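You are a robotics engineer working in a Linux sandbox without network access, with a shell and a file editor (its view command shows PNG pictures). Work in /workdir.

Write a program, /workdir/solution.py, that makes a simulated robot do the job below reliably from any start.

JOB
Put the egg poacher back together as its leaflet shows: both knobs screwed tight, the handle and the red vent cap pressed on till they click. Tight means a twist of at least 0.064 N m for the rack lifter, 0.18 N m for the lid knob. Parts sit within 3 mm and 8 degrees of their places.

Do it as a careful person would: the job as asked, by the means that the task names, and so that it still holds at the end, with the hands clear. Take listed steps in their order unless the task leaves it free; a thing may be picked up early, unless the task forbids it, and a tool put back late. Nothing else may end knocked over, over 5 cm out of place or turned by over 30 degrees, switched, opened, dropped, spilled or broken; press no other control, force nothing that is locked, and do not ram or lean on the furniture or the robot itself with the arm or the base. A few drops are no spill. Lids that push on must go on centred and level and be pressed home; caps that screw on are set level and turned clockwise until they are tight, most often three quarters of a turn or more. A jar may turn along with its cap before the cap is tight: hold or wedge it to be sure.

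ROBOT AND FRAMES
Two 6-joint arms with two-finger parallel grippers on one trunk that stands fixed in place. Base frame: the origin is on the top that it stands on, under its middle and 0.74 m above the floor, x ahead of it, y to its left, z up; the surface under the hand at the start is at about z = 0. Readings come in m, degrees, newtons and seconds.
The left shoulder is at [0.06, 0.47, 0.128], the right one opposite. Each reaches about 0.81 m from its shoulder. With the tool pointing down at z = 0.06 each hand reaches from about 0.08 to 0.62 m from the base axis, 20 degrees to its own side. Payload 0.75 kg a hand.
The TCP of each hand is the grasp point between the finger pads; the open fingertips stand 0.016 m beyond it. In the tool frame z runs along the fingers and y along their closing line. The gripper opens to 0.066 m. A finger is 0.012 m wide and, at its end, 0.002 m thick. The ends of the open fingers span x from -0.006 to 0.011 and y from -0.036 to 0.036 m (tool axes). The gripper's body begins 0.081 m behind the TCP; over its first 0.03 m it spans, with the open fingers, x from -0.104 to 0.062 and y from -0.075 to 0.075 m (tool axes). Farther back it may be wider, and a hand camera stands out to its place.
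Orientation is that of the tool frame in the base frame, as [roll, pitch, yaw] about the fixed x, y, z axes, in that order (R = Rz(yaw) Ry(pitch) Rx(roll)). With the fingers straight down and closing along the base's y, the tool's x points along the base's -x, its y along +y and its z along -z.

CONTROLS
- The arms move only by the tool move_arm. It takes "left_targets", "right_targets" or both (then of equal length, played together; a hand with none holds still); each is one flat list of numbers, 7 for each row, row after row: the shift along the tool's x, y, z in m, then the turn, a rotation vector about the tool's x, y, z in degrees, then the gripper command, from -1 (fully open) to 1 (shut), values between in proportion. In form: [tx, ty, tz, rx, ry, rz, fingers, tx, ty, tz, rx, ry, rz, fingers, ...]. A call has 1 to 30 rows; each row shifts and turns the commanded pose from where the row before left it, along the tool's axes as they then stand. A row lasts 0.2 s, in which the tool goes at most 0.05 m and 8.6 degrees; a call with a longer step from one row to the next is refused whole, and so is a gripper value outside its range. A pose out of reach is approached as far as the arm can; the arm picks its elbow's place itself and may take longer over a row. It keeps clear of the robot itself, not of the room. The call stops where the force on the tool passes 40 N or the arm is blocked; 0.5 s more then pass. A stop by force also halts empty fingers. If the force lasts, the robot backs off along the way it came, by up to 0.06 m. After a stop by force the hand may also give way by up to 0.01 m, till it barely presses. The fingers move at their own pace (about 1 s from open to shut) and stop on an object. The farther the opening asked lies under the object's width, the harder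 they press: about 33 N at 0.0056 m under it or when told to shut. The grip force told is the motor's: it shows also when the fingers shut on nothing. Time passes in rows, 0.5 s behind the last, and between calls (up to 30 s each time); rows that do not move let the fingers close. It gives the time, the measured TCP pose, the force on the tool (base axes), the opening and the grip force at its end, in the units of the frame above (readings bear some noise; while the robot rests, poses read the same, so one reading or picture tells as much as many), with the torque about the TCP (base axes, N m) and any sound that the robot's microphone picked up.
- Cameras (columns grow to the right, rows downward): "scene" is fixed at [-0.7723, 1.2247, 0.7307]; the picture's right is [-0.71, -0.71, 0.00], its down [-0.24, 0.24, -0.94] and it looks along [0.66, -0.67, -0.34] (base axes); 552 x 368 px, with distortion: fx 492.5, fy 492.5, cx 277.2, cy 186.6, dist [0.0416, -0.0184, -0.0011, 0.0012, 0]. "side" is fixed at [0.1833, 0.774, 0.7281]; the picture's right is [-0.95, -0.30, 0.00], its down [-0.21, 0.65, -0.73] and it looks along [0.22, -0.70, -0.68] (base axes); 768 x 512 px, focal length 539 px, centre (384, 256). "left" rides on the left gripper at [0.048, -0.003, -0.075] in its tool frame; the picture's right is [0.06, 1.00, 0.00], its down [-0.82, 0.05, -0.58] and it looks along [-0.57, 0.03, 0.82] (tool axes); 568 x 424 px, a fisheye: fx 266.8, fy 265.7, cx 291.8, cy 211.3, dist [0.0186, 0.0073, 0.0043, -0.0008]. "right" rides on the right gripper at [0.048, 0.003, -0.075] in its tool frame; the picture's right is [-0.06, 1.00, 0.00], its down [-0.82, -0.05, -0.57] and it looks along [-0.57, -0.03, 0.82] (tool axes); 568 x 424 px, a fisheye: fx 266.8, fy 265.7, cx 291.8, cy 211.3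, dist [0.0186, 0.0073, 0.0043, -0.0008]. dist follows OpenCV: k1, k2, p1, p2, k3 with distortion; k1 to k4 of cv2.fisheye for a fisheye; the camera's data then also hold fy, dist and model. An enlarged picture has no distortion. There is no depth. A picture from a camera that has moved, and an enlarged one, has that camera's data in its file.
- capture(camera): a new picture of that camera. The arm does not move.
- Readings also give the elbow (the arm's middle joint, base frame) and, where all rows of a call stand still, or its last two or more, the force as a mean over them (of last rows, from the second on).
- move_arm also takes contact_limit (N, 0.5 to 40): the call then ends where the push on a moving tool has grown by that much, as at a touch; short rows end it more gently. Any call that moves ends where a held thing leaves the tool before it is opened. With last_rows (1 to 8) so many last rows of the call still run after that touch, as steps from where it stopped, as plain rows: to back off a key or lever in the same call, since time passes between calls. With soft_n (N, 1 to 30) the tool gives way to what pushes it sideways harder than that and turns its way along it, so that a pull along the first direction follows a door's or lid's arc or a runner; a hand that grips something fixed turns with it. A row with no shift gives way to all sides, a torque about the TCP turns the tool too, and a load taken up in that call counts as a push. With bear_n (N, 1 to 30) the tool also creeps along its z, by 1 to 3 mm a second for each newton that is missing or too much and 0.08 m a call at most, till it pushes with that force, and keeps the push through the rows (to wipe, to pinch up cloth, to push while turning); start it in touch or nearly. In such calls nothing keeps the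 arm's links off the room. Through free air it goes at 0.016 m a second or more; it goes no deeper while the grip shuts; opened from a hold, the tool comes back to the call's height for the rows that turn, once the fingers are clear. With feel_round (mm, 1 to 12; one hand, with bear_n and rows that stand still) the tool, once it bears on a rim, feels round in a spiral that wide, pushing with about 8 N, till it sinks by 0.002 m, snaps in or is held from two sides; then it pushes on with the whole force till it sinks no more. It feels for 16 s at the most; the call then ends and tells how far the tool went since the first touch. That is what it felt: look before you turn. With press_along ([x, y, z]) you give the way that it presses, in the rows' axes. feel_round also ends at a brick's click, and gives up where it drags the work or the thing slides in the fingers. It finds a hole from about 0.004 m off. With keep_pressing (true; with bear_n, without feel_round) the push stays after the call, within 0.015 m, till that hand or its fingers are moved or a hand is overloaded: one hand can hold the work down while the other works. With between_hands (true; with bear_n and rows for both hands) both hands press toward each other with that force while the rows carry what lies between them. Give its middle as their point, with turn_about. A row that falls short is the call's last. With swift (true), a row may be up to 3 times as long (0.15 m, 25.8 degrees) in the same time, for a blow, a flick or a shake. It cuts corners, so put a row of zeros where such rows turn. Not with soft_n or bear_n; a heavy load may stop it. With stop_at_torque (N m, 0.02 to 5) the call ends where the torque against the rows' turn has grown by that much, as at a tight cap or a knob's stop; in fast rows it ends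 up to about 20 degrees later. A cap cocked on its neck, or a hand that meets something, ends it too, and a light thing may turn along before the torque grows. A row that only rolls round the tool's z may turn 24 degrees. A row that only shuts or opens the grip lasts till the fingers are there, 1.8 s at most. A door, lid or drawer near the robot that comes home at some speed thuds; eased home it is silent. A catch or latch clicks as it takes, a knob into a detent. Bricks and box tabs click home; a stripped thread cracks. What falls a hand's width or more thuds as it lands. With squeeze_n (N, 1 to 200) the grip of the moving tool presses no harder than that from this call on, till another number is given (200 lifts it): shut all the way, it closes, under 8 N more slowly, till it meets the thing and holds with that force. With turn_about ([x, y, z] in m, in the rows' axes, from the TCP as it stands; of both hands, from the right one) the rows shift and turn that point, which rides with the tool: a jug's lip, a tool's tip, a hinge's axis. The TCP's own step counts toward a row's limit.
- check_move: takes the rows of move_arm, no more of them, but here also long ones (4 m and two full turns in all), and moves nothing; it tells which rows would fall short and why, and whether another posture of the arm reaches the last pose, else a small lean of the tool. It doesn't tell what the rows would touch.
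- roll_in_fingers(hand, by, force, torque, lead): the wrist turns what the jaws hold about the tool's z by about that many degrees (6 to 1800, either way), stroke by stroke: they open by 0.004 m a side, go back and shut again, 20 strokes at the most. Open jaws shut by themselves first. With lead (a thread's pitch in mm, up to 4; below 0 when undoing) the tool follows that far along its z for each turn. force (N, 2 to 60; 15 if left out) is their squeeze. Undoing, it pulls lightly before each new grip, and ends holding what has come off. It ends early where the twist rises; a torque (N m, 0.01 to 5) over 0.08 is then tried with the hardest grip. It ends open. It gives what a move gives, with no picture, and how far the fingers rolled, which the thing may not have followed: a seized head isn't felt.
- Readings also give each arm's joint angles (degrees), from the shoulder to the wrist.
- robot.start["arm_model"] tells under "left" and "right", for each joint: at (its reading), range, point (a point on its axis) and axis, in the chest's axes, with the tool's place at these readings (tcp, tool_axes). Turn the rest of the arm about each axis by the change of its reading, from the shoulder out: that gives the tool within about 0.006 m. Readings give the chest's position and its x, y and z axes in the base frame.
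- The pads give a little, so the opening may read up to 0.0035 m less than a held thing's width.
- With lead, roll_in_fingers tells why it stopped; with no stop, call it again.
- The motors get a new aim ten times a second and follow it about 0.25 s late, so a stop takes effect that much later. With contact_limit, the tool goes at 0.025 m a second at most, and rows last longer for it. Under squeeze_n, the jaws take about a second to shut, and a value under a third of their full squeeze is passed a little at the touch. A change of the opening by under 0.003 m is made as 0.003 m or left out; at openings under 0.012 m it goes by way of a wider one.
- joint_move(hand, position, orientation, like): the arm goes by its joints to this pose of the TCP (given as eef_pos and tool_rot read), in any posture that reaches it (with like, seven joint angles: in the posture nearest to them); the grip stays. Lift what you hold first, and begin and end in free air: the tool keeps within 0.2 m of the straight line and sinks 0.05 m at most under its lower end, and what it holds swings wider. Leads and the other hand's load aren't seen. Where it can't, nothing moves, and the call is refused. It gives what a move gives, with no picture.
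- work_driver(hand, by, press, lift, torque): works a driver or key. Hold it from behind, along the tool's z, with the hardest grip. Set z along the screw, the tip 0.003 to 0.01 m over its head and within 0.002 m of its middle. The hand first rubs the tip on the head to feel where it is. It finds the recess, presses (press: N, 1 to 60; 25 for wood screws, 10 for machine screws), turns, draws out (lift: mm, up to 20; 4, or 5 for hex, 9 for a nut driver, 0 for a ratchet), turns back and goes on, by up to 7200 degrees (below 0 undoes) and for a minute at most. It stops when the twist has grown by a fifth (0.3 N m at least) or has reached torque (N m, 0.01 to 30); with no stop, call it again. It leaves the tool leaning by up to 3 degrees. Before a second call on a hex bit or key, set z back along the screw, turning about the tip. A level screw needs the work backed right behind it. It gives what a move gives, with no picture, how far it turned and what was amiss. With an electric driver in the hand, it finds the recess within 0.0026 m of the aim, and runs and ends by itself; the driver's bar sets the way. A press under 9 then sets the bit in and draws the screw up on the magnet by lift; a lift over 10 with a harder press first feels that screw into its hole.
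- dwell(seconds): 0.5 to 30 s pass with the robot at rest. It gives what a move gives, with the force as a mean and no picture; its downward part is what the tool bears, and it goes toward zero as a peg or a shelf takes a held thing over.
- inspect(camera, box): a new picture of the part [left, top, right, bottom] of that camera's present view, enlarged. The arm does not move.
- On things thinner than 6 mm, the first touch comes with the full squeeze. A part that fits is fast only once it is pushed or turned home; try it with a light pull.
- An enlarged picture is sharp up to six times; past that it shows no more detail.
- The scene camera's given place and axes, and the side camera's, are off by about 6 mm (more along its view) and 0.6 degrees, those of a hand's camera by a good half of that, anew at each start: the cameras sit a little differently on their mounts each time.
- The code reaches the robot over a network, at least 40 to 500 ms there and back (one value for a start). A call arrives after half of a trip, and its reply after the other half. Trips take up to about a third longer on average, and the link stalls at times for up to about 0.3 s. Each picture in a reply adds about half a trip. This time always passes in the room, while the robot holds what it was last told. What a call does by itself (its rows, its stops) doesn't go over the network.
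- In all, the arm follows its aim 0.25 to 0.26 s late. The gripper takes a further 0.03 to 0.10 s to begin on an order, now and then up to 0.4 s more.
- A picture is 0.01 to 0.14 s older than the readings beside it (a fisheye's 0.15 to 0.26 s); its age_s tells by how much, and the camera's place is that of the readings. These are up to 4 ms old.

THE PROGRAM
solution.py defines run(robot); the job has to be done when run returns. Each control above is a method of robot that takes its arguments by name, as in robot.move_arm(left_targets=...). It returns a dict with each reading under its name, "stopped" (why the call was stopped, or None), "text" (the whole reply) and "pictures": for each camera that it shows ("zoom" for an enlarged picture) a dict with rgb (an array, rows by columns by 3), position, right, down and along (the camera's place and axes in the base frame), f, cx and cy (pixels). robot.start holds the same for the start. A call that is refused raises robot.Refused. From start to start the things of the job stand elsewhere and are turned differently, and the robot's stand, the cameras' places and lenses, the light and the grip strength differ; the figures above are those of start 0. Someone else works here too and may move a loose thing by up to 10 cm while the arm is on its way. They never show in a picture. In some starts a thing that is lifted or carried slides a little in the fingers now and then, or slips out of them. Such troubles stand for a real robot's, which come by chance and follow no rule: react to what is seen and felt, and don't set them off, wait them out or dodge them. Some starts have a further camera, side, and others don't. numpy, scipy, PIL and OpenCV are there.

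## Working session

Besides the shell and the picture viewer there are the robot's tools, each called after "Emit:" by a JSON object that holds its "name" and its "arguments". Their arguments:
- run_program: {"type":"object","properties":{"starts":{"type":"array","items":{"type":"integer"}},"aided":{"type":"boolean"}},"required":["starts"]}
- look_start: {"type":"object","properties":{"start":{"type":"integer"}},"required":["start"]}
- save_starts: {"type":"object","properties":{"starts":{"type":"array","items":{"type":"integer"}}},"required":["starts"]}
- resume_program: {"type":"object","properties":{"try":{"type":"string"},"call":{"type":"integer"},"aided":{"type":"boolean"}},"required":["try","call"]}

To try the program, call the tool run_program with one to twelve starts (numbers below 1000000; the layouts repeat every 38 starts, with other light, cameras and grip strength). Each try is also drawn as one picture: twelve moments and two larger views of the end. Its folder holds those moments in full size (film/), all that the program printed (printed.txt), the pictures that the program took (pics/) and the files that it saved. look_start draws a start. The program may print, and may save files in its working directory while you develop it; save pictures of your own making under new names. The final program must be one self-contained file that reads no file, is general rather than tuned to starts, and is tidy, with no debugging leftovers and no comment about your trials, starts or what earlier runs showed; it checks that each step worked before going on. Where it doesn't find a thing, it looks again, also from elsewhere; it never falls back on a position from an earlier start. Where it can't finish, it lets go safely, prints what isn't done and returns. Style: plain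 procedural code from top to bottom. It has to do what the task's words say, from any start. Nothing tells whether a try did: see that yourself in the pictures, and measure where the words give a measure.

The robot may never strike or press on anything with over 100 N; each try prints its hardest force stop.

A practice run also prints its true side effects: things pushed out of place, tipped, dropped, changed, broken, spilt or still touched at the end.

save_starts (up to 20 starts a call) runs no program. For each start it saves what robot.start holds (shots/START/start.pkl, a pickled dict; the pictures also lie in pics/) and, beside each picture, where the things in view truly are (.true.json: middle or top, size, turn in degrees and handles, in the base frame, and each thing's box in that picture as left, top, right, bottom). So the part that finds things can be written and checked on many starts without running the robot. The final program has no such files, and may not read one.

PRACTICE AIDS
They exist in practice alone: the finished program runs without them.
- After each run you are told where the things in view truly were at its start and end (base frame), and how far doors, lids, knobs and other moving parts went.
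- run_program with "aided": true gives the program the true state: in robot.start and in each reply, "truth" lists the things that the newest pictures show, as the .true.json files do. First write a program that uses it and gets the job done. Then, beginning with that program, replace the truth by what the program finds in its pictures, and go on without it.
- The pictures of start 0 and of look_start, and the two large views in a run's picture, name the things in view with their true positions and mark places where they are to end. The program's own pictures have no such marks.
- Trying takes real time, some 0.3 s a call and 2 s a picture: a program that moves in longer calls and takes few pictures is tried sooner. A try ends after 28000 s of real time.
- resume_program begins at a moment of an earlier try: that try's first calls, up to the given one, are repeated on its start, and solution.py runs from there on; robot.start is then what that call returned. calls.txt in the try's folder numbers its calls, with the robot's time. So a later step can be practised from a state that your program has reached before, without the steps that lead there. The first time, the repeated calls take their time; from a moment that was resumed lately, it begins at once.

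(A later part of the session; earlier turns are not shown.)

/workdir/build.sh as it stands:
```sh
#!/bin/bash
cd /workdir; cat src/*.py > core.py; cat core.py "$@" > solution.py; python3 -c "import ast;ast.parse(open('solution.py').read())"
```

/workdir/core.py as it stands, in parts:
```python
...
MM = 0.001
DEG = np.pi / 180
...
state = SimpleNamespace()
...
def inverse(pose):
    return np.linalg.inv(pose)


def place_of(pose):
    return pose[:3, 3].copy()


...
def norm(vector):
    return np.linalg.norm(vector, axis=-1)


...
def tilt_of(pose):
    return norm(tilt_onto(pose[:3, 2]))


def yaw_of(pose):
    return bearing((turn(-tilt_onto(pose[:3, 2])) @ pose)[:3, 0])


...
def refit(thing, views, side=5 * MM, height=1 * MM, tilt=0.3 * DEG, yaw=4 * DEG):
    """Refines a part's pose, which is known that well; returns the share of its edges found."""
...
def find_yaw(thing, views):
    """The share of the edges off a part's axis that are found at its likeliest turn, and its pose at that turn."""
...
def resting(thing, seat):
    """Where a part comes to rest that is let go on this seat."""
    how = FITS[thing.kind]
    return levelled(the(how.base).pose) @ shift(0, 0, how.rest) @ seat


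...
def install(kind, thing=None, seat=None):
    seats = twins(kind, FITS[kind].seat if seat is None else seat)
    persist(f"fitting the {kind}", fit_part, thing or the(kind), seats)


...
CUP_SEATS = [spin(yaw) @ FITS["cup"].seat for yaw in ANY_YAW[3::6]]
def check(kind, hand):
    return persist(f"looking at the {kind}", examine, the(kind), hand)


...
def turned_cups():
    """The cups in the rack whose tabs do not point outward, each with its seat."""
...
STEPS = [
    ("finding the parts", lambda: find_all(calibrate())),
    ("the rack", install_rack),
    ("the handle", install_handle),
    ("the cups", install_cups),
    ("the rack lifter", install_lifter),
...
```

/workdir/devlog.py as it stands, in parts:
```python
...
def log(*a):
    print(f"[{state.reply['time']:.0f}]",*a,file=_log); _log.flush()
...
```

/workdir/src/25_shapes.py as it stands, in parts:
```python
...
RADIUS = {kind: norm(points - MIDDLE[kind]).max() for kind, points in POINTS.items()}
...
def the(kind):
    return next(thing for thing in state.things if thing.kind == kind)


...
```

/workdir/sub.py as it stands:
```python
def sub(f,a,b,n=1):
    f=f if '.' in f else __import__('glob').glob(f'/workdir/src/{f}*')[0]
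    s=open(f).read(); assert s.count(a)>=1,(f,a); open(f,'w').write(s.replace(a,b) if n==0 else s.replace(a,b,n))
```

```bash
cd /workdir && cat src/60_handle.py; cat devlog.py
```

```text
# ---------------------------------------------------------------- getting about

def take_turn(hand):
    """Gives this arm the room by parking the other."""
    other = state.working
    if other not in (None, hand):
        travel(other, survey_pose(other, *SURVEY[-1]))
    state.working = hand


def travel(hand, goal):
    """Goes to a pose up, across and down, high enough for the fingers and their load."""
    take_turn(hand)
    now = tool(hand)
    reach, depth = 0.055, TIP
    if state.load:
        held = apply(state.in_hand, POINTS[state.load.kind])
        hanging = np.vstack([apply(pose, held) - place_of(pose) for pose in (now, goal)])
        reach, depth = max(reach, norm(hanging[:, :2]).max() + 0.02), max(depth, -hanging[:, 2].min())
    ends = [polar(hand, shift(0, 0, max(0.13 - pose[2, 3], 0)) @ pose) for pose in (now, goal)]
    path = [place_of(pose) for pose in path_between(hand, *ends, 30)]
    heights = height_map()
    heights[heights > 0.14] = 0
    under = max(height_at(heights, path + out * heading(way)).max()
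                for way in ANY_YAW for out in np.linspace(0, reach, 6))
    level = max(under, BOARD_TOP) + depth + 0.035
    start, end = (off_wall(hand, shift(0, 0, max(level - pose[2, 3], 0)) @ pose) for pose in (now, goal))
    for stop in (start, off_mast(start), off_mast(end), end):
        by, rotate = correction(hand, stop)
        if norm(by) > 8 * MM or norm(rotate) > 5 * DEG:
            move(hand, stop, within=0.015, tries=2)
    if norm(place_of(end) - place_of(goal)) > 5 * MM:
        move(hand, goal, within=8 * MM)


def rise(hand, by):
    move(hand, shift(0, 0, by) @ tool(hand), within=0.012, pace=0.012, tries=2)


# ---------------------------------------------------------------- looking for a part

def vantages(hand, thing, distance, count):
    """Tool poses from which the camera sees a part at a slant, from different sides."""
    middle = middle_of(thing)
    heights, tight, points = height_map([thing, *fitted_to(thing)]), height_map(margin=0.01), hand_points(FULL_OPENING)
    body = apply(thing.pose, POINTS[thing.kind][::5]) + [0, 0, 2 * MM]
    options = []
    for yaw in ANY_YAW:
        for back, up, cost in ((1, 1, 0), (0.7, 1.1, 1.5), (1.3, 1.1, 1.5), (1.1, 1.4, 2), (1.8, 1.3, 5)):
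            eye = middle + distance * (np.array([0, 0, up]) - back * heading(yaw))
            pose = tool_at(eye + 0.048 * heading(yaw) - [0, 0, 0.075], yaw)
            cost += strain(hand, pose)
            if cost < np.inf and is_clear(apply(pose, points) - [0, 0, 0.015], tight):
                options.append([cost + 8 * (1 - in_sight(heights, eye, body).mean()), yaw, pose])
    chosen = []
    while options and len(chosen) < count:
        _, yaw, pose = min(options, key=first)
        chosen.append(pose)
        for option in options:
            option[0] += 10 * max(np.cos(option[1] - yaw), 0) ** 2
    return chosen


def nearest_hand(place):
    return min(HANDS, key=lambda hand: norm(place - SHOULDER[hand]) - 0.04 * (hand == state.working))


def seek(thing, everywhere):
    """Wide pictures from round a part's last place, or of the whole table; the poses that they suggest."""
    views, near = [], nearest_hand(middle_of(thing))
    for hand in HANDS if everywhere else [near]:
        take_turn(hand)
        set_fingers(hand, FULL_OPENING)
        for pose in [survey_pose(hand, *stop) for stop in SURVEY] if everywhere else vantages(hand, thing, 0.22, 3):
            travel(hand, pose)
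            views.append(look(hand))
    found = [(score - (not everywhere) * 4 * max(norm(place_of(pose) - place_of(thing.pose)) - 0.12, 0), pose)
             for score, pose in ranked_candidates(thing.kind, views, thing)]
    return [pose for score, pose in sorted(found, key=first, reverse=True) if score > 0.6]


def guesses_for(thing, hand):
    """Where a part may be: at its last place, where its base has taken it, near by, anywhere."""
    yield thing.pose
    if thing.base and the("lid").base is None:
        examine(thing.base, hand)
        yield thing.pose
    for everywhere in (False, True):
        for pose in seek(thing, everywhere)[:2]:
            yield pose if among(thing, loose()) else shift(place_of(pose)) @ spin(yaw_of(thing.pose))


def examine(thing, hand=None, sides=2):
    """Finds out from several sides how a part lies, seeking it if it is not where it was; returns the views."""
    for guess in guesses_for(thing, hand):
        last, views = thing.pose, []
        set_pose(thing, guess)
        looker = hand or nearest_hand(middle_of(thing))
        take_turn(looker)
        set_fingers(looker, FULL_OPENING)
        for pose in vantages(looker, thing, 0.17 + 0.3 * RADIUS[thing.kind], sides):
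            travel(looker, pose)
            views.append(look_at(looker, middle_of(thing), RADIUS[thing.kind] + 0.03))
        if work_out_pose(thing, views):
            return views
        set_pose(thing, last)
    raise Trouble(f"the {thing.kind} was not found")


# ---------------------------------------------------------------- picking up and putting down

def refit_held(hand):
    """Looks at the part in the fingers and notes how it lies there."""
    thing, held, pinch = state.load, state.in_hand, state.grasp.on_tool
    view = look_at(hand, apply(tool(hand), pinch), min(2.2 * RADIUS[thing.kind], 0.12))
    camera = inverse(state.arm[hand].mount)
    down = -tool(hand)[2, :3]
    turns = DEG * np.array([4 if thing.kind == "cup" else 1, 2.5, 2])
    pitches = [np.array([0, 0, 0, 0, pitch * DEG, 0, 0]) for pitch in (5, -5, 10, -10, 15, -15, 20, -20)]
    slides = [np.array([0, 0, 0, 0, 0, 0, slide * MM]) for slide in (3, 6, 9, 12, 15)]

    def moved(x):
        return shift(x[6] * down) @ displaced(held, x, pinch)

    def sights(x):
        return [(view, shape, camera @ moved(x)) for shape, _ in layers_of(thing)]

    windows = windows_from(7 * MM, 0.5 * MM)
    x, share = fit_firmly(sights, [1.5 * MM, 0.7 * MM, 1 * MM, *turns, 0.1 * MM], windows, pitches)
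    # A part that slides in the fingers goes downward, which the camera can mistake for a shift.
    spread = [0.4 * MM, 0.5 * MM, 0.3 * MM, *turns / 2, 10 * MM]
    slid, slid_share = max((fit(sights, spread, windows[2:], start) for start in slides), key=lambda found: found[1])
    if slid[6] > 2 * MM and slid_share > (0.92 * share if norm(x[:3]) > 1.2 * MM else share + 0.06):
        x, share = slid, slid_share
    if share > fit(sights, [1e-6] * 7, [0.5 * MM])[1] + 0.04:
        state.in_hand = moved(x)
    thing.pose = tool(hand) @ state.in_hand
    if share < 0.3:
        raise Trouble(f"the {thing.kind} does not lie in the fingers as it should")


def pick(thing, way):
    """Takes a part from where it lies and lifts it a little."""
    hand, grasp, thing.pose = way.hand, way.grasp, way.start
    take_turn(hand)
    set_fingers(hand, min(grasp.width + 0.03, FULL_OPENING))
    closing = (thing.pose @ grasp.pose)[:3, 1]
    up = (UP - closing[2] * closing) / np.sqrt(1 - closing[2] ** 2)
    travel(hand, shift(0.045 * up) @ thing.pose @ grasp.pose)
    share = refit(thing, [look_at(hand, middle_of(thing), RADIUS[thing.kind] + 0.02)], side=4 * MM, yaw=2 * DEG)
    if share < 0.48 or norm(place_of(thing.pose) - place_of(way.start)) > 0.012:
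        raise Trouble(f"the {thing.kind} is no longer where it was")
    set_fingers(hand, way.gap)
    goal = thing.pose @ grasp.pose
    centre_on(hand, goal, within=1.5 * MM, up=up)
    sink_to(hand, goal, short=0.8 * MM, up=up)
    relax(hand, keep=7)
    centre_on(hand, goal, within=1 * MM, tries=2, up=up)
    if norm(correction(hand, goal)[0]) > 6 * MM or height_over(hand, goal) > 4 * MM:
        state.shunned.append(goal)
        raise Trouble(f"the fingers did not get round the {thing.kind}")
    held = inverse(tool(hand)) @ thing.pose
    set_fingers(hand, 0)
    if not max(grasp.width - 6 * MM, 1 * MM) < opening(hand) < grasp.width + 3 * MM:
        raise Trouble(f"the fingers did not close on the {thing.kind}")
    centred = shift(0, -apply(held @ grasp.pose, grasp.on_tool)[1], 0) @ held
    state.load, state.grasp, state.in_hand, state.taken_from = thing, grasp, centred, goal
    rise(hand, 0.03)
    refit_held(hand)


def let_go(hand, slack):
    """Opens the fingers by that much and draws them off upward."""
    relax(hand)
    thing, state.load = state.load, None
    thing.pose = tool(hand) @ state.in_hand
    set_fingers(hand, state.grasp.width + slack)
    rise(hand, 0.04)
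    set_fingers(hand, FULL_OPENING)


def put_down(hand, pose):
    """Sets the part in the fingers down at this pose."""
    travel(hand, shift(0, 0, 0.025) @ pose @ inverse(state.in_hand))
    refit_held(hand)
    sink_to(hand, pose @ inverse(state.in_hand))
    let_go(hand, 0.014)


def set_aside(thing, onward=(), avoid=None):
    """Moves a part to a free spot, well away from the part to avoid; tells whether there was a way to."""
    way = way_aside(thing, ways_to_pick(thing), onward, avoid)
    if way:
        pick(thing, way)
        put_down(way.hand, way.goal)
    return bool(way)


def make_way(thing, onward=()):
    """Moves a part to a free spot, or else a neighbour that keeps the fingers from it."""
    if set_aside(thing, onward):
        return
    for other in sorted(loose(), key=lambda other: distance_between(thing, other)):
        if other is not thing and distance_between(thing, other) < 0.06:
            examine(other)
            if set_aside(other, avoid=thing):
                return
    raise Trouble(f"the {thing.kind} can't be taken as it lies")


def free_the_hand():
    """After trouble: sets down what the working hand holds and draws it back."""
    hand = state.working
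    if state.load:
        try:
            relax(hand)
            rise(hand, 0.03)
            thing = state.load
            thing.pose = tool(hand) @ state.in_hand
            grasp = SimpleNamespace(pose=inverse(state.in_hand), width=state.grasp.width)
            way = way_aside(thing, [SimpleNamespace(cost=0, hand=hand, grasp=grasp)])
            goal = way.goal @ grasp.pose if way else state.taken_from
            travel(hand, shift(0, 0, 0.03) @ goal)
            sink_to(hand, goal)
            let_go(hand, 0.014)
            return
        except Trouble:
            state.load = None
    relax(hand)
    set_fingers(hand, opening(hand) + 0.014)
    nudge(hand, np.array([0, 0, 0.05]), rows=4)




# ---- development only
import pickle, time, sys, os, traceback
np.set_printoptions(suppress=True,linewidth=220,precision=1)
_log=open('log.txt','w')
def log(*a):
    print(f"[{state.reply['time']:.0f}]",*a,file=_log); _log.flush()
def P(pose): return f"{place_of(pose)/MM} tilt{tilt_onto(pose[:3,2]*np.sign(pose[2,2]))[:2]/DEG} yaw{yaw_of(pose if pose[2,2]>0 else pose@DOWN)/DEG:.1f}{'' if pose[2,2]>0 else 'v'}"
def H(hand):
    r=state.reply; return f"{P(tool(hand))} F{r[hand+'_wrist_force']} T{r[hand+'_torque']} w{r[hand+'_width']} {r.get('stopped') or ''}"
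def slim(v):
    d=dict(vars(v)); [d.pop(k,0) for k in ('image','free','heights')]; d['rgb']=cv2.imencode('.png',v.rgb)[1]; return d
_n=[0]
def overlay(view,items):
    im=view.rgb.copy()
    for c in cv2.findContours(view.free.astype(np.uint8),cv2.RETR_LIST,cv2.CHAIN_APPROX_NONE)[0]: cv2.polylines(im,[c],True,(0,120,255),1)
    for shape,T in items:
        uv=to_pixels(view,apply(T,outline(shape,T)[0]))
        for u,v in uv[is_free(view,uv)]: cv2.circle(im,(int(u*16),int(v*16)),10,(255,0,255),-1,cv2.LINE_AA,4)
    return im
def snap(name,view,thing=None):
    items=[(s,inverse(view.camera)@o.pose) for s,o in layers_of(thing)] if thing else []
    _n[0]+=1; cv2.imwrite(f'{_n[0]:03d}_{name}.jpg',overlay(view,items)[...,::-1]); return _n[0]
def frozen(): return pickle.loads(pickle.dumps({k:v for k,v in vars(state).items() if k not in('robot','reply','arm')}))
def keep(name,thing,views,before,**more):
    pickle.dump(dict(state=before,index=next((i for i,t in enumerate(state.things) if t is thing),None),views=[slim(v) for v in views],arm={h:(a.offsets,a.mount,a.read_mount,a.cast) for h,a in state.arm.items()},truth=_last.get('truth'),**more),open(f'{_n[0]:03d}_{name}.pkl','wb'))
_last={}
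def wrap_fn(name):
    def deco(f):
        g=globals()[name]; globals()[name]=lambda *a,**k: f(g,*a,**k)
    return deco
def vs_truth(thing):
    m=apply(thing.pose,[0,0,POINTS[thing.kind][:,2].max()/2]); T=[t for t in _last.get('truth') or [] if t['name'].split()[-1]==thing.kind]
    if not T: return ''
    t=min(T,key=lambda t:norm(np.array(t['centre'])-m)); return f"true{((np.array(t['centre'])-m)/MM).round().astype(int)} t{t['tilt']}"
@wrap_fn('refit')
def _(g,thing,views,**k):
    old=thing.pose; b=frozen(); s=g(thing,views,**k); n=snap('fit_'+thing.kind,views[0],thing); keep('fit_'+thing.kind,thing,views,b,k=k)
    log(f'#{n} refit',thing.kind,f'{s:.2f}',(place_of(thing.pose)-place_of(old))/MM,'->',P(thing.pose)); return s
@wrap_fn('work_out_pose')
def _(g,thing,views):
    old=thing.pose; b=frozen(); t=time.time(); _last['yaw']=None; s=g(thing,views)
    for v in views: n=snap('exam_'+thing.kind,v,thing)
    keep('exam_'+thing.kind,thing,views,b)
    log(f'#{n} exam',thing.kind,s,f"{_last['dbg']:.2f}"+_last.pop('sh',''),'key',_last['yaw'],(place_of(thing.pose)-place_of(old))/MM,'->',P(thing.pose),vs_truth(thing)); return s
@wrap_fn('likeliest_pose')
def _(g,*a): r=g(*a); _last['dbg']=r[1]; return r
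@wrap_fn('has_its_colour')
def _(g,views,kind,pose): r=g(views,kind,pose); _last['sh']=('' if r else ' COLOUR'); return r
@wrap_fn('find_yaw')
def _(g,*a): s=g(*a); _last['yaw']=round(float(s[0]),2); return s
@wrap_fn('find_all')
def _(g,views):
    keep('survey',None,views,frozen()); g(views)
    for t in state.things: log('found',t.kind,P(t.pose))
@wrap_fn('calibrate_joints')
def _(g,*a):
    r=g(*a); log('calibration',round(r[0],2),{h:(r[1][h][0]/DEG).round(1).tolist() for h in HANDS},P(r[2]),'cast',[round(float(a.cast),2) for a in state.arm.values()]); return r
@wrap_fn('ranked_candidates')
def _(g,kind,views,without=None):
    r=g(kind,views,without)
    if without:
        for v in views[:3]: n=snap('seek_'+kind,v)
        keep('seek_'+kind,without,views,frozen()); log(f'#{n} SEEK',kind,[(round(float(s),2),(place_of(p)/MM).round().tolist()) for s,p in r])
    return r
@wrap_fn('look_at')
def _(g,*a): _last['v']=g(*a); return _last['v']
@wrap_fn('fit_firmly')
def _(g,*a): r=g(*a); _last['share']=r[1]; return r
@wrap_fn('refit_held')
def _(g,hand):
    old=state.in_hand; thing=state.load; p=apply(inverse(old),state.grasp.on_tool); b=frozen()
    try: g(hand)
    finally:
        n=snap('held_'+thing.kind,_last['v'],thing); keep('held_'+thing.kind,thing,[_last['v']],b)
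        log(f'#{n} held',thing.kind,f"{_last['share']:.2f}",(apply(state.in_hand,p)-apply(old,p))/MM,rotation_vector(state.in_hand@inverse(old))/DEG,'w',opening(hand),vs_truth(thing))
@wrap_fn('pick')
def _(g,thing,way):
    log('PICK',thing.kind,way.hand,f'cost {way.cost:.1f} w{way.grasp.width}',P(way.start@way.grasp.pose),'=>',P(way.goal@way.grasp.pose)); g(thing,way)
@wrap_fn('sink_to')
def _(g,hand,goal,**k):
    _last['F']=[]; _last['goal']=goal; r=g(hand,goal,**k); log('  sink',r,correction(hand,goal)[0]/MM,' '.join(_last.pop('F'))); return r
@wrap_fn('nudge')
def _(g,hand,*a,**k):
    r=g(hand,*a,**k)
    if 'F' in _last: _last['F'].append(f"{-correction(hand,_last['goal'])[0][2]/MM:.0f}:{state.reply[hand+'_wrist_force'][2]:.0f}")
    return r
@wrap_fn('stroke')
def _(g,thing,*a):
    z=tool('right')[:3,3]/MM; r=g(thing,*a); log('  stroke',r,'from',z,round(wrist_roll('right')/DEG),H('right')); return r
@wrap_fn('free_the_hand')
def _(g):
    log('TROUBLE',sys.exc_info()[1],H(state.working))
    try: snap('trouble',look(state.working))
    except Trouble as t: log('   and',t)
    g()
@wrap_fn('drag_pan')
def _(g,goal): log('DRAG',(place_of(goal)-place_of(the('pan').pose))/MM); g(goal)
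@wrap_fn('make_way')
def _(g,thing,*a): log('MAKE WAY',thing.kind,len(a)); g(thing,*a)
class Counted:
    def __init__(s,r,n=0): s.r=r; s.n=n; s.start=r.start; s.Refused=r.Refused
    def __getattr__(s,k):
        def f(**a):
            out=getattr(s.r,k)(**a); s.n+=1
            if k in('capture','inspect'): _last['truth']=out.get('truth')
            else:
                extra=[l for l in out.get('text','').split('\n') if l and not l.startswith(('left_','right_','chest','time','stops so far','right joints','left joints'))]
                if extra: print('   call',s.n,{x:y for x,y in a.items() if 'targets' not in x and x!='press_along'},'|',' / '.join(extra).replace('; the commanded pose is now the measured one',''),file=_log)
            return out
        return f
def checkpoint(name):
    state.reply=state.robot.move_arm(right_targets=[0,0,0,0,0,0,state.arm['right'].grip])
    d={k:v for k,v in vars(state).items() if k not in('robot','reply')}; d['n']=state.robot.n
    pickle.dump(d,open(f'cp_{name}.pkl','wb')); log('CHECKPOINT',name,'call',state.robot.n)
def restore(robot,f):
    d=pickle.load(open('/workdir/runs/'+f,'rb')); state.robot=Counted(robot,d.pop('n')); vars(state).update(d); state.reply=robot.start
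_run=run
_begin=begin
RESUME=LAST=None
def run(robot):
    global begin
    steps=list(STEPS)
    def wrapped(k,f):
        def step():
            t=time.time(); log('=== STEP',k,steps[k][0]); f(); checkpoint(k+1); log(f'    real {time.time()-t:.0f}s')
        return step
    STEPS[:]=[(n,wrapped(k,f)) for k,(n,f) in enumerate(steps)]
    if LAST: STEPS[:]=STEPS[:LAST]
    if RESUME:
        STEPS[:]=STEPS[RESUME[1]:RESUME[2]]; begin=lambda r: restore(r,f'{RESUME[0]}/cp_{RESUME[1]}.pkl'); 
    else: begin=lambda r: _begin(Counted(r))
    try: _run(robot)
    except Exception: print(traceback.format_exc(),file=_log); _log.flush(); raise

def restore_kept(robot,cp,f,grips={}):
    restore(robot,cp); vars(state).update(pickle.load(open('/workdir/runs/'+f,'rb'))['state'])
    for h,g in grips.items(): state.arm[h].grip=g
@wrap_fn('sits_on')
def _(g,thing,seat,turned):
    r=g(thing,seat,turned); m=inverse(resting(thing,seat))@thing.pose
    if abs(yaw_of(m))<40*DEG or thing.kind in ROUND and seat[0,0]>.999: log('   sits_on',thing.kind,r,P(m))
    return r
@wrap_fn('turned_cups')
def _(g): r=g(); log('TURNED',len(r)); return r
```

```bash
cd /workdir && ./py - <<'EOF'
from sub import sub
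sub('70', '''    aside = 0.012 if thing.kind == "cup" else 5 * MM
    return (norm(place_of(miss)[:2]) < aside and miss[2, 3] < 4 * MM and tilt_of(miss) * RADIUS[thing.kind] < 3 * MM
''', '''    aside, lean = (0.012, 2.5 * DEG) if thing.kind == "cup" else (5 * MM, 3 * MM / RADIUS[thing.kind])
    return (norm(place_of(miss)[:2]) < aside and miss[2, 3] < 4 * MM and tilt_of(miss) < lean
''')
sub('70', '''def turned_cups():
    """The cups in the rack whose tabs do not point outward, each with its seat."""
    views, turned = check("rack", "right"), []
    for cup in [thing for thing in state.things if thing.kind == "cup"]:
        seat = min(CUP_SEATS, key=lambda seat: norm(place_of(resting(cup, seat)) - place_of(cup.pose)))
        if abs(yaw_of(inverse(resting(cup, seat)) @ find_yaw(cup, views)[1])) > 4.5 * DEG:
            turned.append((cup, seat))
    return turned
''', '''def turned_cups():
    """The cups in the rack that lean or whose tabs do not point outward, each with its seat."""
    views, turned = check("rack", "right"), []
    for cup in [thing for thing in state.things if thing.kind == "cup"]:
        seat = min(CUP_SEATS, key=lambda seat: norm(place_of(resting(cup, seat)) - place_of(cup.pose)))
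        pose, cup.base = cup.pose, None
        refit(cup, views, side=3 * MM, height=2.5 * MM, tilt=2 * DEG)
        miss = inverse(resting(cup, seat)) @ find_yaw(cup, views)[1]
        cup.pose, cup.base = pose, the("rack")
        if abs(yaw_of(miss)) > 4.5 * DEG or tilt_of(miss) > 2.8 * DEG:
            turned.append((cup, seat))
    return turned
''')
EOF
grep -n "def set_pose" -A14 src/25_shapes.py; grep -n "def carry" -A10 src/25_shapes.py; grep -h "sits_on cup" runs/06[012]_*/log.txt | sed 's/.*sits_on cup //' | awk '{print}' | python3 -c "
import sys,re,numpy as np
T=[]
for l in sys.stdin:
    m=re.search(r'tilt\[(.*?)\]',l); t=np.hypot(*map(float,m.group(1).split())); T.append((t,l.strip()))
T.sort(); print(len(T)); [print(round(a,1),b) for a,b in T[-14:]]"
```

```text
160:def set_pose(thing, pose):
161-    """Notes where a part is now; what is fitted to it goes along, and a part in or on the pan shifts the pan."""
162-    if thing.base and thing.kind != "handle":
163-        carry(the("pan"), shift((place_of(pose) - place_of(thing.pose)) * LEVEL))
164-    carry(thing, pose @ inverse(thing.pose))
165-
166-
167-def cells_of(points):
168-    return (np.asarray(points)[..., :2] - CORNER) / CELL
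169-
170-
171-def height_map(without=(), margin=0.0, extra=()):
172-    """How high the board, the robot's feet, the leaflets and the parts stand, widened by the margin."""
173-    heights = np.zeros((650, 450), np.float32)
174-    solids = [apply(thing.pose, solid) for thing in [*state.things, *extra]
154:def carry(thing, change):
155-    thing.pose = change @ thing.pose
156-    for other in fitted_to(thing):
157-        carry(other, change)
158-
159-
160-def set_pose(thing, pose):
161-    """Notes where a part is now; what is fitted to it goes along, and a part in or on the pan shifts the pan."""
162-    if thing.base and thing.kind != "handle":
163-        carry(the("pan"), shift((place_of(pose) - place_of(thing.pose)) * LEVEL))
164-    carry(thing, pose @ inverse(thing.pose))
149
0.6 True [ 0.  -0.3  0.4] tilt[0.6 0. ] yaw-1.1
0.6 True [-0.8  0.8  0.9] tilt[-0.6 -0.2] yaw3.6
0.6 True [ 1.4  0.3 -0.5] tilt[-0.5 -0.4] yaw-2.2
0.7 True [ 0.6 -1.2  0.9] tilt[-0.3 -0.6] yaw3.3
0.7 True [2.7 0.5 1.4] tilt[ 0.1 -0.7] yaw-3.0
0.7 True [1.  0.1 0.7] tilt[-0.7 -0.2] yaw-2.9
0.8 True [ 1.1 -1.3  0.6] tilt[-0.7 -0.3] yaw3.8
0.8 True [2.  0.2 1.1] tilt[ 0.3 -0.7] yaw-2.6
0.8 True [0.9 0.6 0.8] tilt[ 0.6 -0.5] yaw-0.4
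0.9 True [0.1 0.5 0.2] tilt[ 0.3 -0.8] yaw-2.1
1.0 True [ 0.4 -0.4  1. ] tilt[-0.3 -1. ] yaw-3.7
1.2 True [ 1.7 -0.3  0.3] tilt[-0.1 -1.2] yaw-2.0
1.3 True [0.9 0.3 0.7] tilt[-0.  -1.3] yaw0.9
3.8 True [4.9 0.4 2.9] tilt[ 0.1 -3.8] yaw1.2
```

```bash
cd /workdir && cat tmp/reseat.py; grep -n CHECKPOINT runs/062_start91/log.txt
```

```text
# development only: every cup counts as turned once
_once=[]
@wrap_fn('sits_on')
def _(g,thing,seat,turned):
    r=g(thing,seat,turned); log('   sits_on',r,P(inverse(resting(thing,seat))@thing.pose))
    if thing.kind=='cup' and not among(thing,_once): _once.append(thing); return False
    return r
def _again():
    log('turned',len(turned_cups()))
    for cup in [t for t in state.things if t.kind=='cup']:
        seat=min(CUP_SEATS,key=lambda seat: norm(place_of(resting(cup,seat))-place_of(cup.pose)))
        cup.base=None; install('cup',cup,seat)
    log('turned',len(turned_cups()))
STEPS[5]=('again',_again)
15:[100] CHECKPOINT 1 call 44
39:[246] CHECKPOINT 2 call 160
61:[410] CHECKPOINT 3 call 287
116:[678] CHECKPOINT 4 call 524
162:[923] CHECKPOINT 5 call 681
178:[1003] CHECKPOINT 6 call 749
192:[1076] CHECKPOINT 7 call 810
208:[1163] CHECKPOINT 8 call 891
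249:[1365] CHECKPOINT 9 call 1042
```

```bash
cd /workdir && cat > tmp/t91.py <<'EOF'

# development only
RESUME=('062_start91',5,6)
def _again():
    for cup, seat in turned_cups():
        cup.base = None
        install("cup", cup, seat)
    log('turned',len(turned_cups()))
STEPS[5]=('again',_again)
EOF
./build.sh devlog.py tmp/t91.py
```

```text
(no output)
```

Emit:
{"name": "resume_program", "arguments": {"try": "062_start91", "call": 681, "aided": true}}

```text
start 91: the program ran to its end; ended at 1035 s after 85 calls; force stops 0; side effects: none; picture: runs/063_start91/film.png
truly, at the start (base frame, m): poacher pan middle [0.399, -0.004, 0.041], turned -90.0 degrees; poacher rack middle [0.308, -0.296, 0.022], turned -134.0 degrees; poaching cup middle [0.236, 0.363, 0.034], turned -60.0 degrees; poaching cup middle [0.229, 0.21, 0.034], turned -125.0 degrees; poaching cup middle [0.229, 0.108, 0.034], turned -65.0 degrees; poaching cup middle [0.229, 0.006, 0.034], turned -100.0 degrees; poacher lid middle [0.404, 0.247, 0.032], turned -90.0 degrees; finger guard middle [0.105, 0.005, 0.004], turned -147.0 degrees; rack lifter middle [0.211, -0.125, 0.024], turned 41.0 degrees; lid knob middle [0.484, -0.133, 0.027], turned -90.0 degrees; vent cap middle [0.293, 0.439, 0.02], turned 47.0 degrees; poacher handle middle [0.474, -0.264, 0.021], turned -90.0 degrees; poacher board middle [0.344, 0.012, 0.006], turned -90.0 degrees; egg poacher leaflet middle [0.644, 0.235, 0.133], turned -90.0 degrees; grease filter leaflet middle [0.644, -0.205, 0.133], turned -90.0 degrees
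truly, at the end (base frame, m): poacher pan middle [0.38, -0.032, 0.041], turned -92.0 degrees; poacher rack middle [0.38, -0.014, 0.05], turned -94.0 degrees; poaching cup middle [0.346, 0.025, 0.047], turned 41.0 degrees; poaching cup middle [0.417, 0.019, 0.047], turned -50.0 degrees; poaching cup middle [0.34, -0.048, 0.047], turned 134.0 degrees; poaching cup middle [0.413, -0.051, 0.047], turned -139.0 degrees; poacher lid middle [0.404, 0.247, 0.032], turned -90.0 degrees; finger guard middle [0.105, 0.005, 0.004], turned -147.0 degrees; rack lifter middle [0.38, -0.014, 0.061], turned 33.0 degrees; lid knob middle [0.484, -0.133, 0.027], turned -90.0 degrees; vent cap middle [0.293, 0.439, 0.02], turned 47.0 degrees; poacher handle middle [0.373, -0.195, 0.057], turned -92.0 degrees; egg poacher leaflet middle [0.644, 0.235, 0.133], turned -90.0 degrees; grease filter leaflet middle [0.644, -0.205, 0.133], turned -90.0 degrees
The egg poacher is put together.
```

```bash
cd /workdir && cut -c1-220 runs/063_start91/log.txt; sed -n 135,162p runs/062_start91/log.txt | cut -c1-200
```

```text
[923] === STEP 5 again
[934] #2 exam rack True 0.94 key 0.38 [-2.3 -2.2  0. ] -> [378.1 -14.2  41.1] tilt[ 0.  -0.1] yaw-6.4 true[ 2 -1 -1] t0
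[934] #3 refit cup 0.75 [-3.9 -0.8  1.5] -> [335.9 -46.5  25.5] tilt[-0.4  0.4] yaw-139.4
[934] #4 refit cup 0.76 [2.1 1.4 0.9] -> [420.4  19.4  27.3] tilt[ 2.3 -2.8] yaw39.4
[934] #5 refit cup 0.67 [1.4 0.3 1.2] -> [409.4 -53.1  25.4] tilt[-0.5 -0.8] yaw-51.5
[934] #6 refit cup 0.74 [-1.4  0.7  1.1] -> [344.8  26.2  25.6] tilt[0.1 0.3] yaw128.3
[934] TURNED 1
[949] #8 exam cup True 0.93 key 0.82 [ 2.4  2.  -0.1] -> [420.7  20.1  26.4] tilt[ 2.4 -2.9] yaw39.8 true[ 2 -1  0] t4
[958] #10 exam rack True 0.93 key 0.42 [-0.  -0.3  0.1] -> [378.1 -14.5  41.1] tilt[ 0.  -0.1] yaw-4.8 true[ 2  0 -1] t0
[958]    sits_on cup False [ 4.8 -1.   2.8] tilt[-0.1 -3.8] yaw-0.4
[958] PICK cup left cost 41.6 w0.003 [443.7  37.3  77.8] tilt[-5.3 -9.3] yaw-50.6v => [441.8  37.2  73.2] tilt[-7.6 -6.5] yaw-49.9v
[970] #11 refit cup 0.91 [-0.7 -2.2 -0.3] -> [420.   17.9  26.1] tilt[ 2.4 -3.1] yaw40.7
[979]   sink True [-0.6  0.3  0.2] 21:3 16:2 6:3 5:2 -0:4
[982] #12 held cup 0.67 [-1.   0.7 -0.1] [ 0.3  0.6 -0. ] w 0.0026 true[4 1 0] t4
[987] #13 held cup 0.60 [ 0.1 -0.3  0. ] [-0.5 -0.5 -0.2] w 0.0026 true[4 1 1] t0
[988] #14 refit rack 0.52 [-1.5  0.4 -0.1] -> [376.6 -14.1  41. ] tilt[-0.2 -0.2] yaw-6.0
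[996]   sink True [-0.4 -0.1  1.1] 27:5 12:5 3:4 1:5 -1:4
[997] #15 held cup 0.61 [-0.2  0.3 -0.6] [ 0.  -0.1  0.5] w 0.0026 true[4 0 0] t1
[1004]   sink False [ 0.6  0.9 -2. ] 25:4 14:5 7:5 2:9 2:10 2:10 2:15
[1012] #16 refit rack 0.45 [0.1 1.  0.3] -> [376.7 -13.1  41.4] tilt[-0.5 -0.3] yaw-3.1
[1012] #17 refit cup 0.88 [-0.1 -2.5  0.8] -> [413.9  17.8  24.6] tilt[ 0.3 -0.7] yaw44.8
[1012]    sits_on cup True [-1.7 -1.8  0.8] tilt[-0.2 -0.7] yaw2.9
[1027] #19 exam rack True 0.90 key 0.48 [ 1.9  0.4 -0.5] -> [378.6 -13.7  40.9] tilt[ 0.  -0.1] yaw-2.1 true[1 0 0] t0
[1027] #20 refit cup 0.80 [-4.8  0.2  1.5] -> [337.9 -47.7  25.3] tilt[-0.2  0.2] yaw-136.3
[1027] #21 refit cup 0.78 [-0.4 -0.   1.3] -> [414.7  19.   25.6] tilt[-0.1  0.1] yaw40.8
[1027] #22 refit cup 0.73 [ 0.1 -0.5  1.3] -> [411.3 -51.   25.3] tilt[-0.7 -0.4] yaw-49.2
[1027] #23 refit cup 0.80 [-0.2  2.   1.1] -> [343.5  25.5  25.4] tilt[-0.3  0.2] yaw132.4
[1027] TURNED 0
[1027] turned 0
[1031] CHECKPOINT 6 call 765
[1031]     real 72s
[769]   sink True [0.4 0.  0.1] 6:4 -0:4
[776]   stroke False from [375.9 -15.5  80.3] -126 [376.7 -17.1  83. ] tilt[ 0.  -0.1] yaw179.0v F[-3.3, -5.2, 1.6] T[-0.2, 0.16, 0.02] w0.0335 
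[780]   sink True [-0.8 -0.6 -0.1] 2:-0 0:2
[788]   stroke False from [377.1 -14.9  79.8] -126 [376.7 -14.9  81.1] tilt[-0.1  0.1] yaw178.3v F[-8.1, -12.0, -1.5] T[0.15, 0.03, -0.03] w0.0342 
[790]   sink True [-0.6 -1.1  0.7] 2:5 -1:4
[797]   stroke False from [376.9 -14.4  78.3] -126 [375.9 -15.6  80.3] tilt[-0.2  0.1] yaw178.4v F[-7.1, -11.1, -2.4] T[0.09, -0.02, 0.01] w0.0341 
[799]   sink True [-1.  -1.5 -0.8] 2:0 1:4
[807]   stroke False from [377.3 -14.   79.1] -126 [376.2 -15.1  80.6] tilt[0.  0.1] yaw178.4v F[-0.9, -1.0, 1.4] T[-0.19, 0.12, -0.02] w0.0341 
[809]   sink True [ 0.2 -0.   3.6] 2:4 -4:1
[817]   stroke False from [376.1 -15.5  74. ] -125 [376.3 -16.3  79. ] tilt[-0.1  0. ] yaw178.0v F[-11.4, -17.5, -4.4] T[0.22, -0.1, 0.01] w0.0341 
[820]   sink True [-0.9 -1.7 -1.5] 2:-3 1:4
[828]   stroke False from [377.2 -13.8  78.4] -125 [376.7 -15.   78.7] tilt[ 0.1 -0.2] yaw178.0v F[-1.4, -2.4, 1.8] T[-0.23, 0.1, 0.01] w0.0345 
[829]   sink True [-0.6 -0.7  0.7] -1:4
[837]   stroke False from [376.9 -14.8  75.5] -125 [376.6 -15.8  79. ] tilt[0.  0.1] yaw177.7v F[-9.1, -12.2, -1.3] T[0.15, -0.01, -0.04] w0.0344 
[840]   sink True [ 0.  -0.5  0.5] 3:2 3:4 -1:4
   call 625 {'bear_n': 5, 'stop_at_torque': 0.08800000000000001} | stopped in row 17 (right hand): the torque grew by the amount asked
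[847]   stroke True from [376.3 -15.   75. ] 87 [377.4 -16.   74.5] tilt[ 0.2 -0.4] yaw-34.3v F[-10.2, -14.6, -3.6] T[0.19, -0.18, -0.04] w0.0342 
[854]   sink True [ 0.2 -0.4  1.9] 8:-3 6:4 -2:3
   call 633 {'bear_n': 15, 'stop_at_torque': 0.11} | stopped in row 7 (right hand): the torque grew by the amount asked
[858]   stroke True from [376.1 -15.1  73.6] -22 [376.9 -15.1  74.6] tilt[ 1.  -0.7] yaw74.5v F[-6.9, -9.3, -4.1] T[0.21, -0.15, -0.03] w0.0341 
[870] #87 exam rack True 0.92 key 0.36 [ 1.5  1.1 -0.5] -> [378.1 -14.2  41. ] tilt[ 0.  -0.1] yaw-5.1 true[ 2 -1 -1] t0
[882] #89 exam handle True 0.94 key 0.98 [-0.2 -0.9 -0.3] -> [ 371.5 -194.8   49.3] tilt[-0.1  0. ] yaw-92.4 true[ 2  0 -1] t0
[895] #91 exam rack True 0.94 key 0.36 [ 0.2 -0.   0.1] -> [378.3 -14.3  41.1] tilt[ 0.  -0.1] yaw-6.2 true[ 2 -1 -1] t0
[895] TURNED 1
[910] #93 exam cup True 0.93 key 0.83 [3.2 2.3 1.9] -> [420.7  20.1  26.4] tilt[ 2.4 -2.9] yaw39.8 true[ 2 -1  0] t4
[921] #95 exam rack True 0.94 key 0.42 [-0.3 -0.1 -0. ] -> [378.  -14.4  41. ] tilt[ 0.  -0.1] yaw-6.4 true[ 2 -1 -1] t0
[921]    sits_on cup True [4.9 0.4 2.9] tilt[ 0.1 -3.8] yaw1.2
[923] CHECKPOINT 5 call 681
```

```bash
cd /workdir && cat src/10_head.py src/20_motion.py src/40_calib.py
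```

```text
"""Assembles the egg poacher in the order of its leaflet.

Lengths are in m and angles in radians.  A pose is a 4 x 4 matrix.  The arms' readings are
corrected by a calibration made at the start, so all poses here are true base-frame poses.
"""
from functools import cache
from types import SimpleNamespace

import cv2
import numpy as np
from scipy.spatial.transform import Rotation

MM = 0.001
DEG = np.pi / 180
HANDS = ("right", "left")
SHOULDER = {"left": np.array([0.06, 0.47, 0.128]), "right": np.array([0.06, -0.47, 0.128])}
UPPER_ARM, FOREARM, WRIST_TO_TCP = 0.30585, 0.3, 0.1998
FULL_OPENING = 0.066
TIP = 0.016                     # the fingertips lie this far beyond the TCP

state = SimpleNamespace()


class Trouble(Exception):
    """A step did not work; the message says what was found."""


# ---------------------------------------------------------------- poses and kinematics

def shift(x, y=0.0, z=0.0):
    pose = np.eye(4)
    pose[:3, 3] = x if np.ndim(x) else (x, y, z)
    return pose


def turn(x, y=0.0, z=0.0):
    """The pose of a rotation vector."""
    pose = np.eye(4)
    pose[:3, :3] = cv2.Rodrigues(np.array(x if np.ndim(x) else (x, y, z), float))[0]
    return pose


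def spin(angle):
    return turn(0, 0, angle)


def inverse(pose):
    return np.linalg.inv(pose)


def place_of(pose):
    return pose[:3, 3].copy()


def apply(pose, points):
    return np.asarray(points) @ pose[:3, :3].T + pose[:3, 3]


def rotation_vector(pose):
    return Rotation.from_matrix(pose[:3, :3]).as_rotvec()


def wrap(angle, period=2 * np.pi):
    return (angle + period / 2) % period - period / 2


def bearing(vector):
    return np.arctan2(vector[1], vector[0])


def heading(angle):
    return np.array([np.cos(angle), np.sin(angle), 0.0])


def norm(vector):
    return np.linalg.norm(vector, axis=-1)


def first(items):
    return items[0]


def tilt_onto(axis):
    """The rotation vector that takes +z to this unit vector by the shortest way."""
    side = np.array([-axis[1], axis[0], 0.0])
    if norm(side) < 1e-9:
        return np.array([0.0, 0.0 if axis[2] > 0 else np.pi, 0.0])
    return side / norm(side) * np.arctan2(norm(side), axis[2])


def tilt_of(pose):
    return norm(tilt_onto(pose[:3, 2]))


def yaw_of(pose):
    return bearing((turn(-tilt_onto(pose[:3, 2])) @ pose)[:3, 0])


def levelled(pose):
    return shift(place_of(pose)) @ spin(yaw_of(pose))


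UP = np.array([0.0, 0.0, 1.0])
LEVEL = 1 - UP
DOWN = turn(0, np.pi, 0)


def tool_at(place, yaw, lean=0.0):
    """Fingers down, the camera looking toward yaw; lean swings the fingertips that way."""
    return shift(place) @ spin(yaw) @ turn(0, -lean, 0) @ DOWN


def forward(hand, q):
    return (shift(SHOULDER[hand]) @ spin(q[0]) @ turn(0, q[1], 0) @ shift(0, 0, UPPER_ARM)
            @ turn(0, q[2], 0) @ shift(0, 0, FOREARM) @ spin(q[3]) @ turn(0, q[4], 0)
            @ spin(q[5]) @ shift(0, 0, WRIST_TO_TCP))


def wrist_from_shoulder(hand, pose):
    return place_of(pose) - WRIST_TO_TCP * pose[:3, 2] - SHOULDER[hand]


def joints_for(hand, pose):
    wrist = wrist_from_shoulder(hand, pose)
    span = np.clip(norm(wrist), 0.05, UPPER_ARM + FOREARM - 1e-5)
    lift = np.arccos((UPPER_ARM ** 2 + span ** 2 - FOREARM ** 2) / (2 * UPPER_ARM * span))
    elbow = np.arccos((span ** 2 - UPPER_ARM ** 2 - FOREARM ** 2) / (2 * UPPER_ARM * FOREARM))
    shoulder = np.arctan2(norm(wrist[:2]), wrist[2]) - lift
    rest = (spin(bearing(wrist)) @ turn(0, shoulder + elbow, 0)).T @ pose
    return np.array([bearing(wrist), shoulder, elbow, bearing(rest[:3, 2]),
                     np.arccos(np.clip(rest[2, 2], -1, 1)), np.arctan2(rest[2, 1], -rest[2, 0])])


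def with_offsets(hand, pose, offsets):
    """Where the tool gets to from this pose if each joint turns on by its offset."""
    q = joints_for(hand, pose)
    return forward(hand, q + offsets) @ inverse(forward(hand, q)) @ pose


def read_pose(reply, hand):
    pose = shift(reply[hand + "_eef_pos"])
    pose[:3, :3] = Rotation.from_euler("xyz", reply[hand + "_tool_rot"], degrees=True).as_matrix()
    return pose


def tool(hand):
    return with_offsets(hand, read_pose(state.reply, hand), state.arm[hand].offsets)


def opening(hand):
    return state.reply[hand + "_width"]


# ---------------------------------------------------------------- moving

def ask(control, **arguments):
    try:
        return getattr(state.robot, control)(**arguments)
    except state.robot.Refused as refusal:
        raise Trouble(f"a call was refused ({refusal})") from None


def note(reply):
    """Takes in new readings; they show whether the part in the fingers is still there."""
    state.reply = reply
    state.heard += str(reply.get("heard") or "")
    lost, hand = state.load, state.working
    told = "left the tool" in (reply["stopped"] or "")
    if lost and (told or opening(hand) < max(state.grasp.width - 8 * MM, 1 * MM)):
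        lost.pose, state.load = fallen(lost, tool(hand) @ state.in_hand), None
        raise Trouble(f"the {lost.kind} slipped out of the fingers")


def play(hand, rows, **options):
    """Plays rows of a pose step (tool axes) and a gripper command; tells whether all of them ran."""
    rows = [[*step[:3, 3], *rotation_vector(step) / DEG, grip] for step, grip in rows]
    for start in range(0, len(rows), 30):
        flat = [float(value) for row in rows[start:start + 30] for value in row]
        note(ask("move_arm", **{hand + "_targets": flat}, **options))
        if state.reply["stopped"]:
            return False
    return True


def send(hand, steps, **options):
    return play(hand, [(step, state.arm[hand].grip) for step in steps], **options)


def polar(hand, pose):
    """A pose as bearing, distance and height from the shoulder, lean and wrist roll."""
    out = place_of(pose) - SHOULDER[hand]
    local = spin(-bearing(out)) @ pose @ DOWN
    return np.array([bearing(out), norm(out[:2]), out[2], *tilt_onto(local[:3, 2])[:2], yaw_of(local)])


def from_polar(hand, p):
    return (shift(SHOULDER[hand]) @ spin(p[0]) @ shift(p[1], 0, p[2])
            @ turn(p[3], p[4], 0) @ spin(p[5]) @ DOWN)


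def is_at_wall(hand, pose):
    """Whether the right elbow comes near the wall beside it."""
    q = joints_for(hand, pose)
    return hand == "right" and UPPER_ARM * np.sin(q[1]) * np.sin(q[0]) < -0.025


def off_wall(hand, pose):
    """The pose moved out from the shoulder till the elbow is clear of the wall."""
    while is_at_wall(hand, pose):
        pose = shift(5 * MM * heading(bearing(wrist_from_shoulder(hand, pose)))) @ pose
    return pose


def path_between(hand, a, b, count):
    """Poses from one polar pose to another; they bend out round the wall."""
    between = [off_wall(hand, from_polar(hand, p)) for p in np.linspace(a, b, count + 1)[1:-1]]
    return [from_polar(hand, a), *between, from_polar(hand, b)]


def steps_to(hand, goal, pace):
    """The steps to a pose; they swing round the shoulder and never cross the wrist's stop."""
    a = polar(hand, read_pose(state.reply, hand))
    b = polar(hand, with_offsets(hand, goal, -state.arm[hand].offsets))
    d = b - a
    length = norm(np.array([d[0] * max(a[1], b[1]), d[1], d[2]]))
    angle = norm(np.array([d[3], d[4], abs(d[0] + d[5])])) + abs(d[0]) * norm(b[3:5])
    path, steps = path_between(hand, a, b, int(max(length / pace, angle / (7.5 * DEG))) + 1), []
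    for here, there in zip(path, path[1:]):
        step = inverse(here) @ there
        count = int(norm(place_of(step)) / 0.045) + 1
        part = shift(place_of(step) / count)
        steps += [part] * (count - 1) + [part @ turn(rotation_vector(step))]
    return steps


def move(hand, goal, within=5 * MM, pace=0.04, tries=4):
    """Goes to a pose, making up for the joints' friction till the tool is near enough."""
    for _ in range(tries):
        if not send(hand, steps_to(hand, goal, pace)):
            raise Trouble(f"the {hand} arm was stopped: {state.reply['stopped']}")
        miss = inverse(goal) @ tool(hand)
        if norm(place_of(miss)) < within and norm(rotation_vector(miss)) < 1.5 * DEG:
            break


def nudge(hand, by, rotate=(0, 0, 0), rows=1, **options):
    """Shifts and turns the tool a little (base axes); tells whether that ran to its end."""
    axes = tool(hand)[:3, :3].T
    step = shift(axes @ by / rows) @ turn(axes @ rotate / rows)
    return send(hand, [step] * rows, **options)


def grip_for(width):
    return max(1 - 2 * width / FULL_OPENING, -1.0)


def set_fingers(hand, width):
    state.arm[hand].grip = grip_for(width)
    send(hand, [np.eye(4)] * 2)


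def correction(hand, goal):
    """The shift and the turn (base axes) that the tool lacks to this pose."""
    now = tool(hand)
    return place_of(goal) - place_of(now), rotation_vector(goal @ inverse(now))


def height_over(hand, goal):
    return tool(hand)[2, 3] - goal[2, 3]


def centre_on(hand, goal, within=0.5 * MM, tries=6, up=UP):
    """Brings the tool onto the line that goes up from the goal; its height may drift."""
    for _ in range(tries):
        by, rotate = correction(hand, goal)
        aside = by - up * (by @ up)
        if norm(aside) < within and norm(rotate) < 1.2 * DEG:
            break
        nudge(hand, 0.7 * aside, 0.4 * rotate)


def sink_to(hand, goal, short=1.2 * MM, most=25, up=UP):
    """Lowers the tool to the goal in small corrected steps; tells whether it got that low."""
    for _ in range(most):
        by, rotate = correction(hand, goal)
        left = -by @ up
        if left < short:
            return True
        step = 0.6 * (by + left * up) - np.clip(0.5 * left, 2 * MM, 0.012) * up
        if state.reply[hand + "_wrist_force"][2] > 14 or not nudge(hand, step, 0.3 * rotate, rows=2):
            break
    return False


def relax(hand, keep=0.0):
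    """Takes back the push that the soft arm has stored (all but keep), so that it stays put when it lets go."""
    for _ in range(5):
        push = state.reply[hand + "_wrist_force"][2] - keep
        if push < 2.0:
            break
        nudge(hand, np.array([0, 0, min(0.65 * MM * push, 0.012)]))


def wrist_roll(hand):
    return joints_for(hand, read_pose(state.reply, hand))[5]


def roll_to(hand, angle, pace, **options):
    """Rolls the wrist alone; clockwise from above is toward larger angles."""
    way = angle - wrist_roll(hand)
    count = int(abs(way) / pace) + 1
    return send(hand, [spin(way / count)] * count, **options)


# ---------------------------------------------------------------- calibration

SURVEY = [(0.30, 0.07, 0.22, 0), (0.30, 0.07, 0.22, 90), (0.27, 0.16, 0.26, 180), (0.17, 0.12, 0.24, 45),
          (0.25, 0.20, 0.25, -90), (0.39, 0.25, 0.24, 0), (0.37, 0.40, 0.23, 90)]
SIDE = {"left": 1, "right": -1}


def begin(robot):
    state.robot, state.reply, state.arm = robot, robot.start, {}
    for hand in HANDS:
        lens = make_view(hand, robot.start["pictures"][hand], opening(hand))
        mount = inverse(read_pose(robot.start, hand)) @ lens.read_camera
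        fingers = cv2.erode(paint(lens, finger_solids(lens.width)[::2], inverse(mount)), disc(8))
        colours = cv2.blur(lens.rgb, (5, 5))[(fingers > 0) & (lens.rgb.max(2) > 15)] + 3.0
        state.arm[hand] = SimpleNamespace(offsets=np.zeros(6), grip=-1.0, lens=lens, read_mount=mount,
                                          mount=mount, cast=np.median(greenness(colours)))
    state.board, state.things, state.reserved, state.shunned = None, [], [], []
    state.working, state.heard = None, ""
    state.load = state.grasp = state.in_hand = state.taken_from = None


def survey_pose(hand, x, y, z, yaw):
    return tool_at((x, SIDE[hand] * y, z), -SIDE[hand] * yaw * DEG)


def park(hand):
    move(hand, survey_pose(hand, *SURVEY[-1]), tries=1)


def survey(hand):
    """Wide pictures of this arm's half of the table; the arm ends parked."""
    views = []
    for stop in SURVEY:
        move(hand, survey_pose(hand, *stop), tries=1)
        views.append(look(hand))
    return views


def calibrate_mount(hand, views):
    """Finds where the camera sits on the hand from the fingertips in the mean of its views."""
    arm, shape = state.arm[hand], fingertip_shape(views[0].width)
    blend = SimpleNamespace(**{**vars(views[0]), "image": np.mean([view.image for view in views], 0),
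                               "free": np.ones_like(views[0].free)})

    def trial(start):
        x, share = fit(lambda x: [(blend, shape, inverse(shift(start + x) @ arm.read_mount))],
                       [4 * MM] * 3, windows_from(7 * MM))
        return share, shift(start + x) @ arm.read_mount

    arm.mount = max(map(trial, box_solid(*[(0, -5, 5)] * 3)), key=first)[1]
    return blend, shape


def calibrate_joints(views, fingers, guess):
    """Fits the joints' zero errors, the cameras' mounts and the board's pose (from a guess) to the pictures."""
    read_tools = [view.read_camera @ inverse(state.arm[view.hand].read_mount) for view in views]

    def unpack(x):
        arms = {hand: (part[:6], displaced(state.arm[hand].mount, part[6:], np.array([0, 0, TIP])))
                for hand, part in zip(HANDS, (x[:12], x[12:24]))}
        return arms, guess @ shift(x[24], x[25]) @ spin(x[26])

    def sights(x):
        arms, board = unpack(x)
        cameras = [with_offsets(view.hand, read, arms[view.hand][0]) @ arms[view.hand][1]
                   for view, read in zip(views, read_tools)]
        return ([(view, BOARD, inverse(camera) @ board) for view, camera in zip(views, cameras)]
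                + [(view, shape, inverse(arms[view.hand][1])) for view, shape in fingers])

    arm_spread = [*DEG * np.array([1, 0.7, 0.7, 3, 3, 3]), *[0.3 * MM] * 3, *[0.4 * DEG] * 3]
    x, share = fit(sights, [*arm_spread, *arm_spread, 0.02, 0.04, 2 * DEG], windows_from(0.07, 1.5 * MM))
    return (share, *unpack(x))


def calibrate():
    """Surveys the table with both hands, calibrates on the pictures and returns them."""
    park("left")
    views, fingers = [], []
    for hand in HANDS:
        wide = survey(hand)
        fingers.append(calibrate_mount(hand, wide))
        views += [locate_view(view) for view in wide]
    for aside in (0, 0.06, -0.06):
        share, arms, state.board = calibrate_joints(views, fingers, shift(0.35, aside, 0))
        if share > 0.6:
            break
    else:
        raise Trouble("the board's edges were not found")
    for hand in HANDS:
        state.arm[hand].offsets, state.arm[hand].mount = arms[hand]
    return [locate_view(view) for view in views]
```

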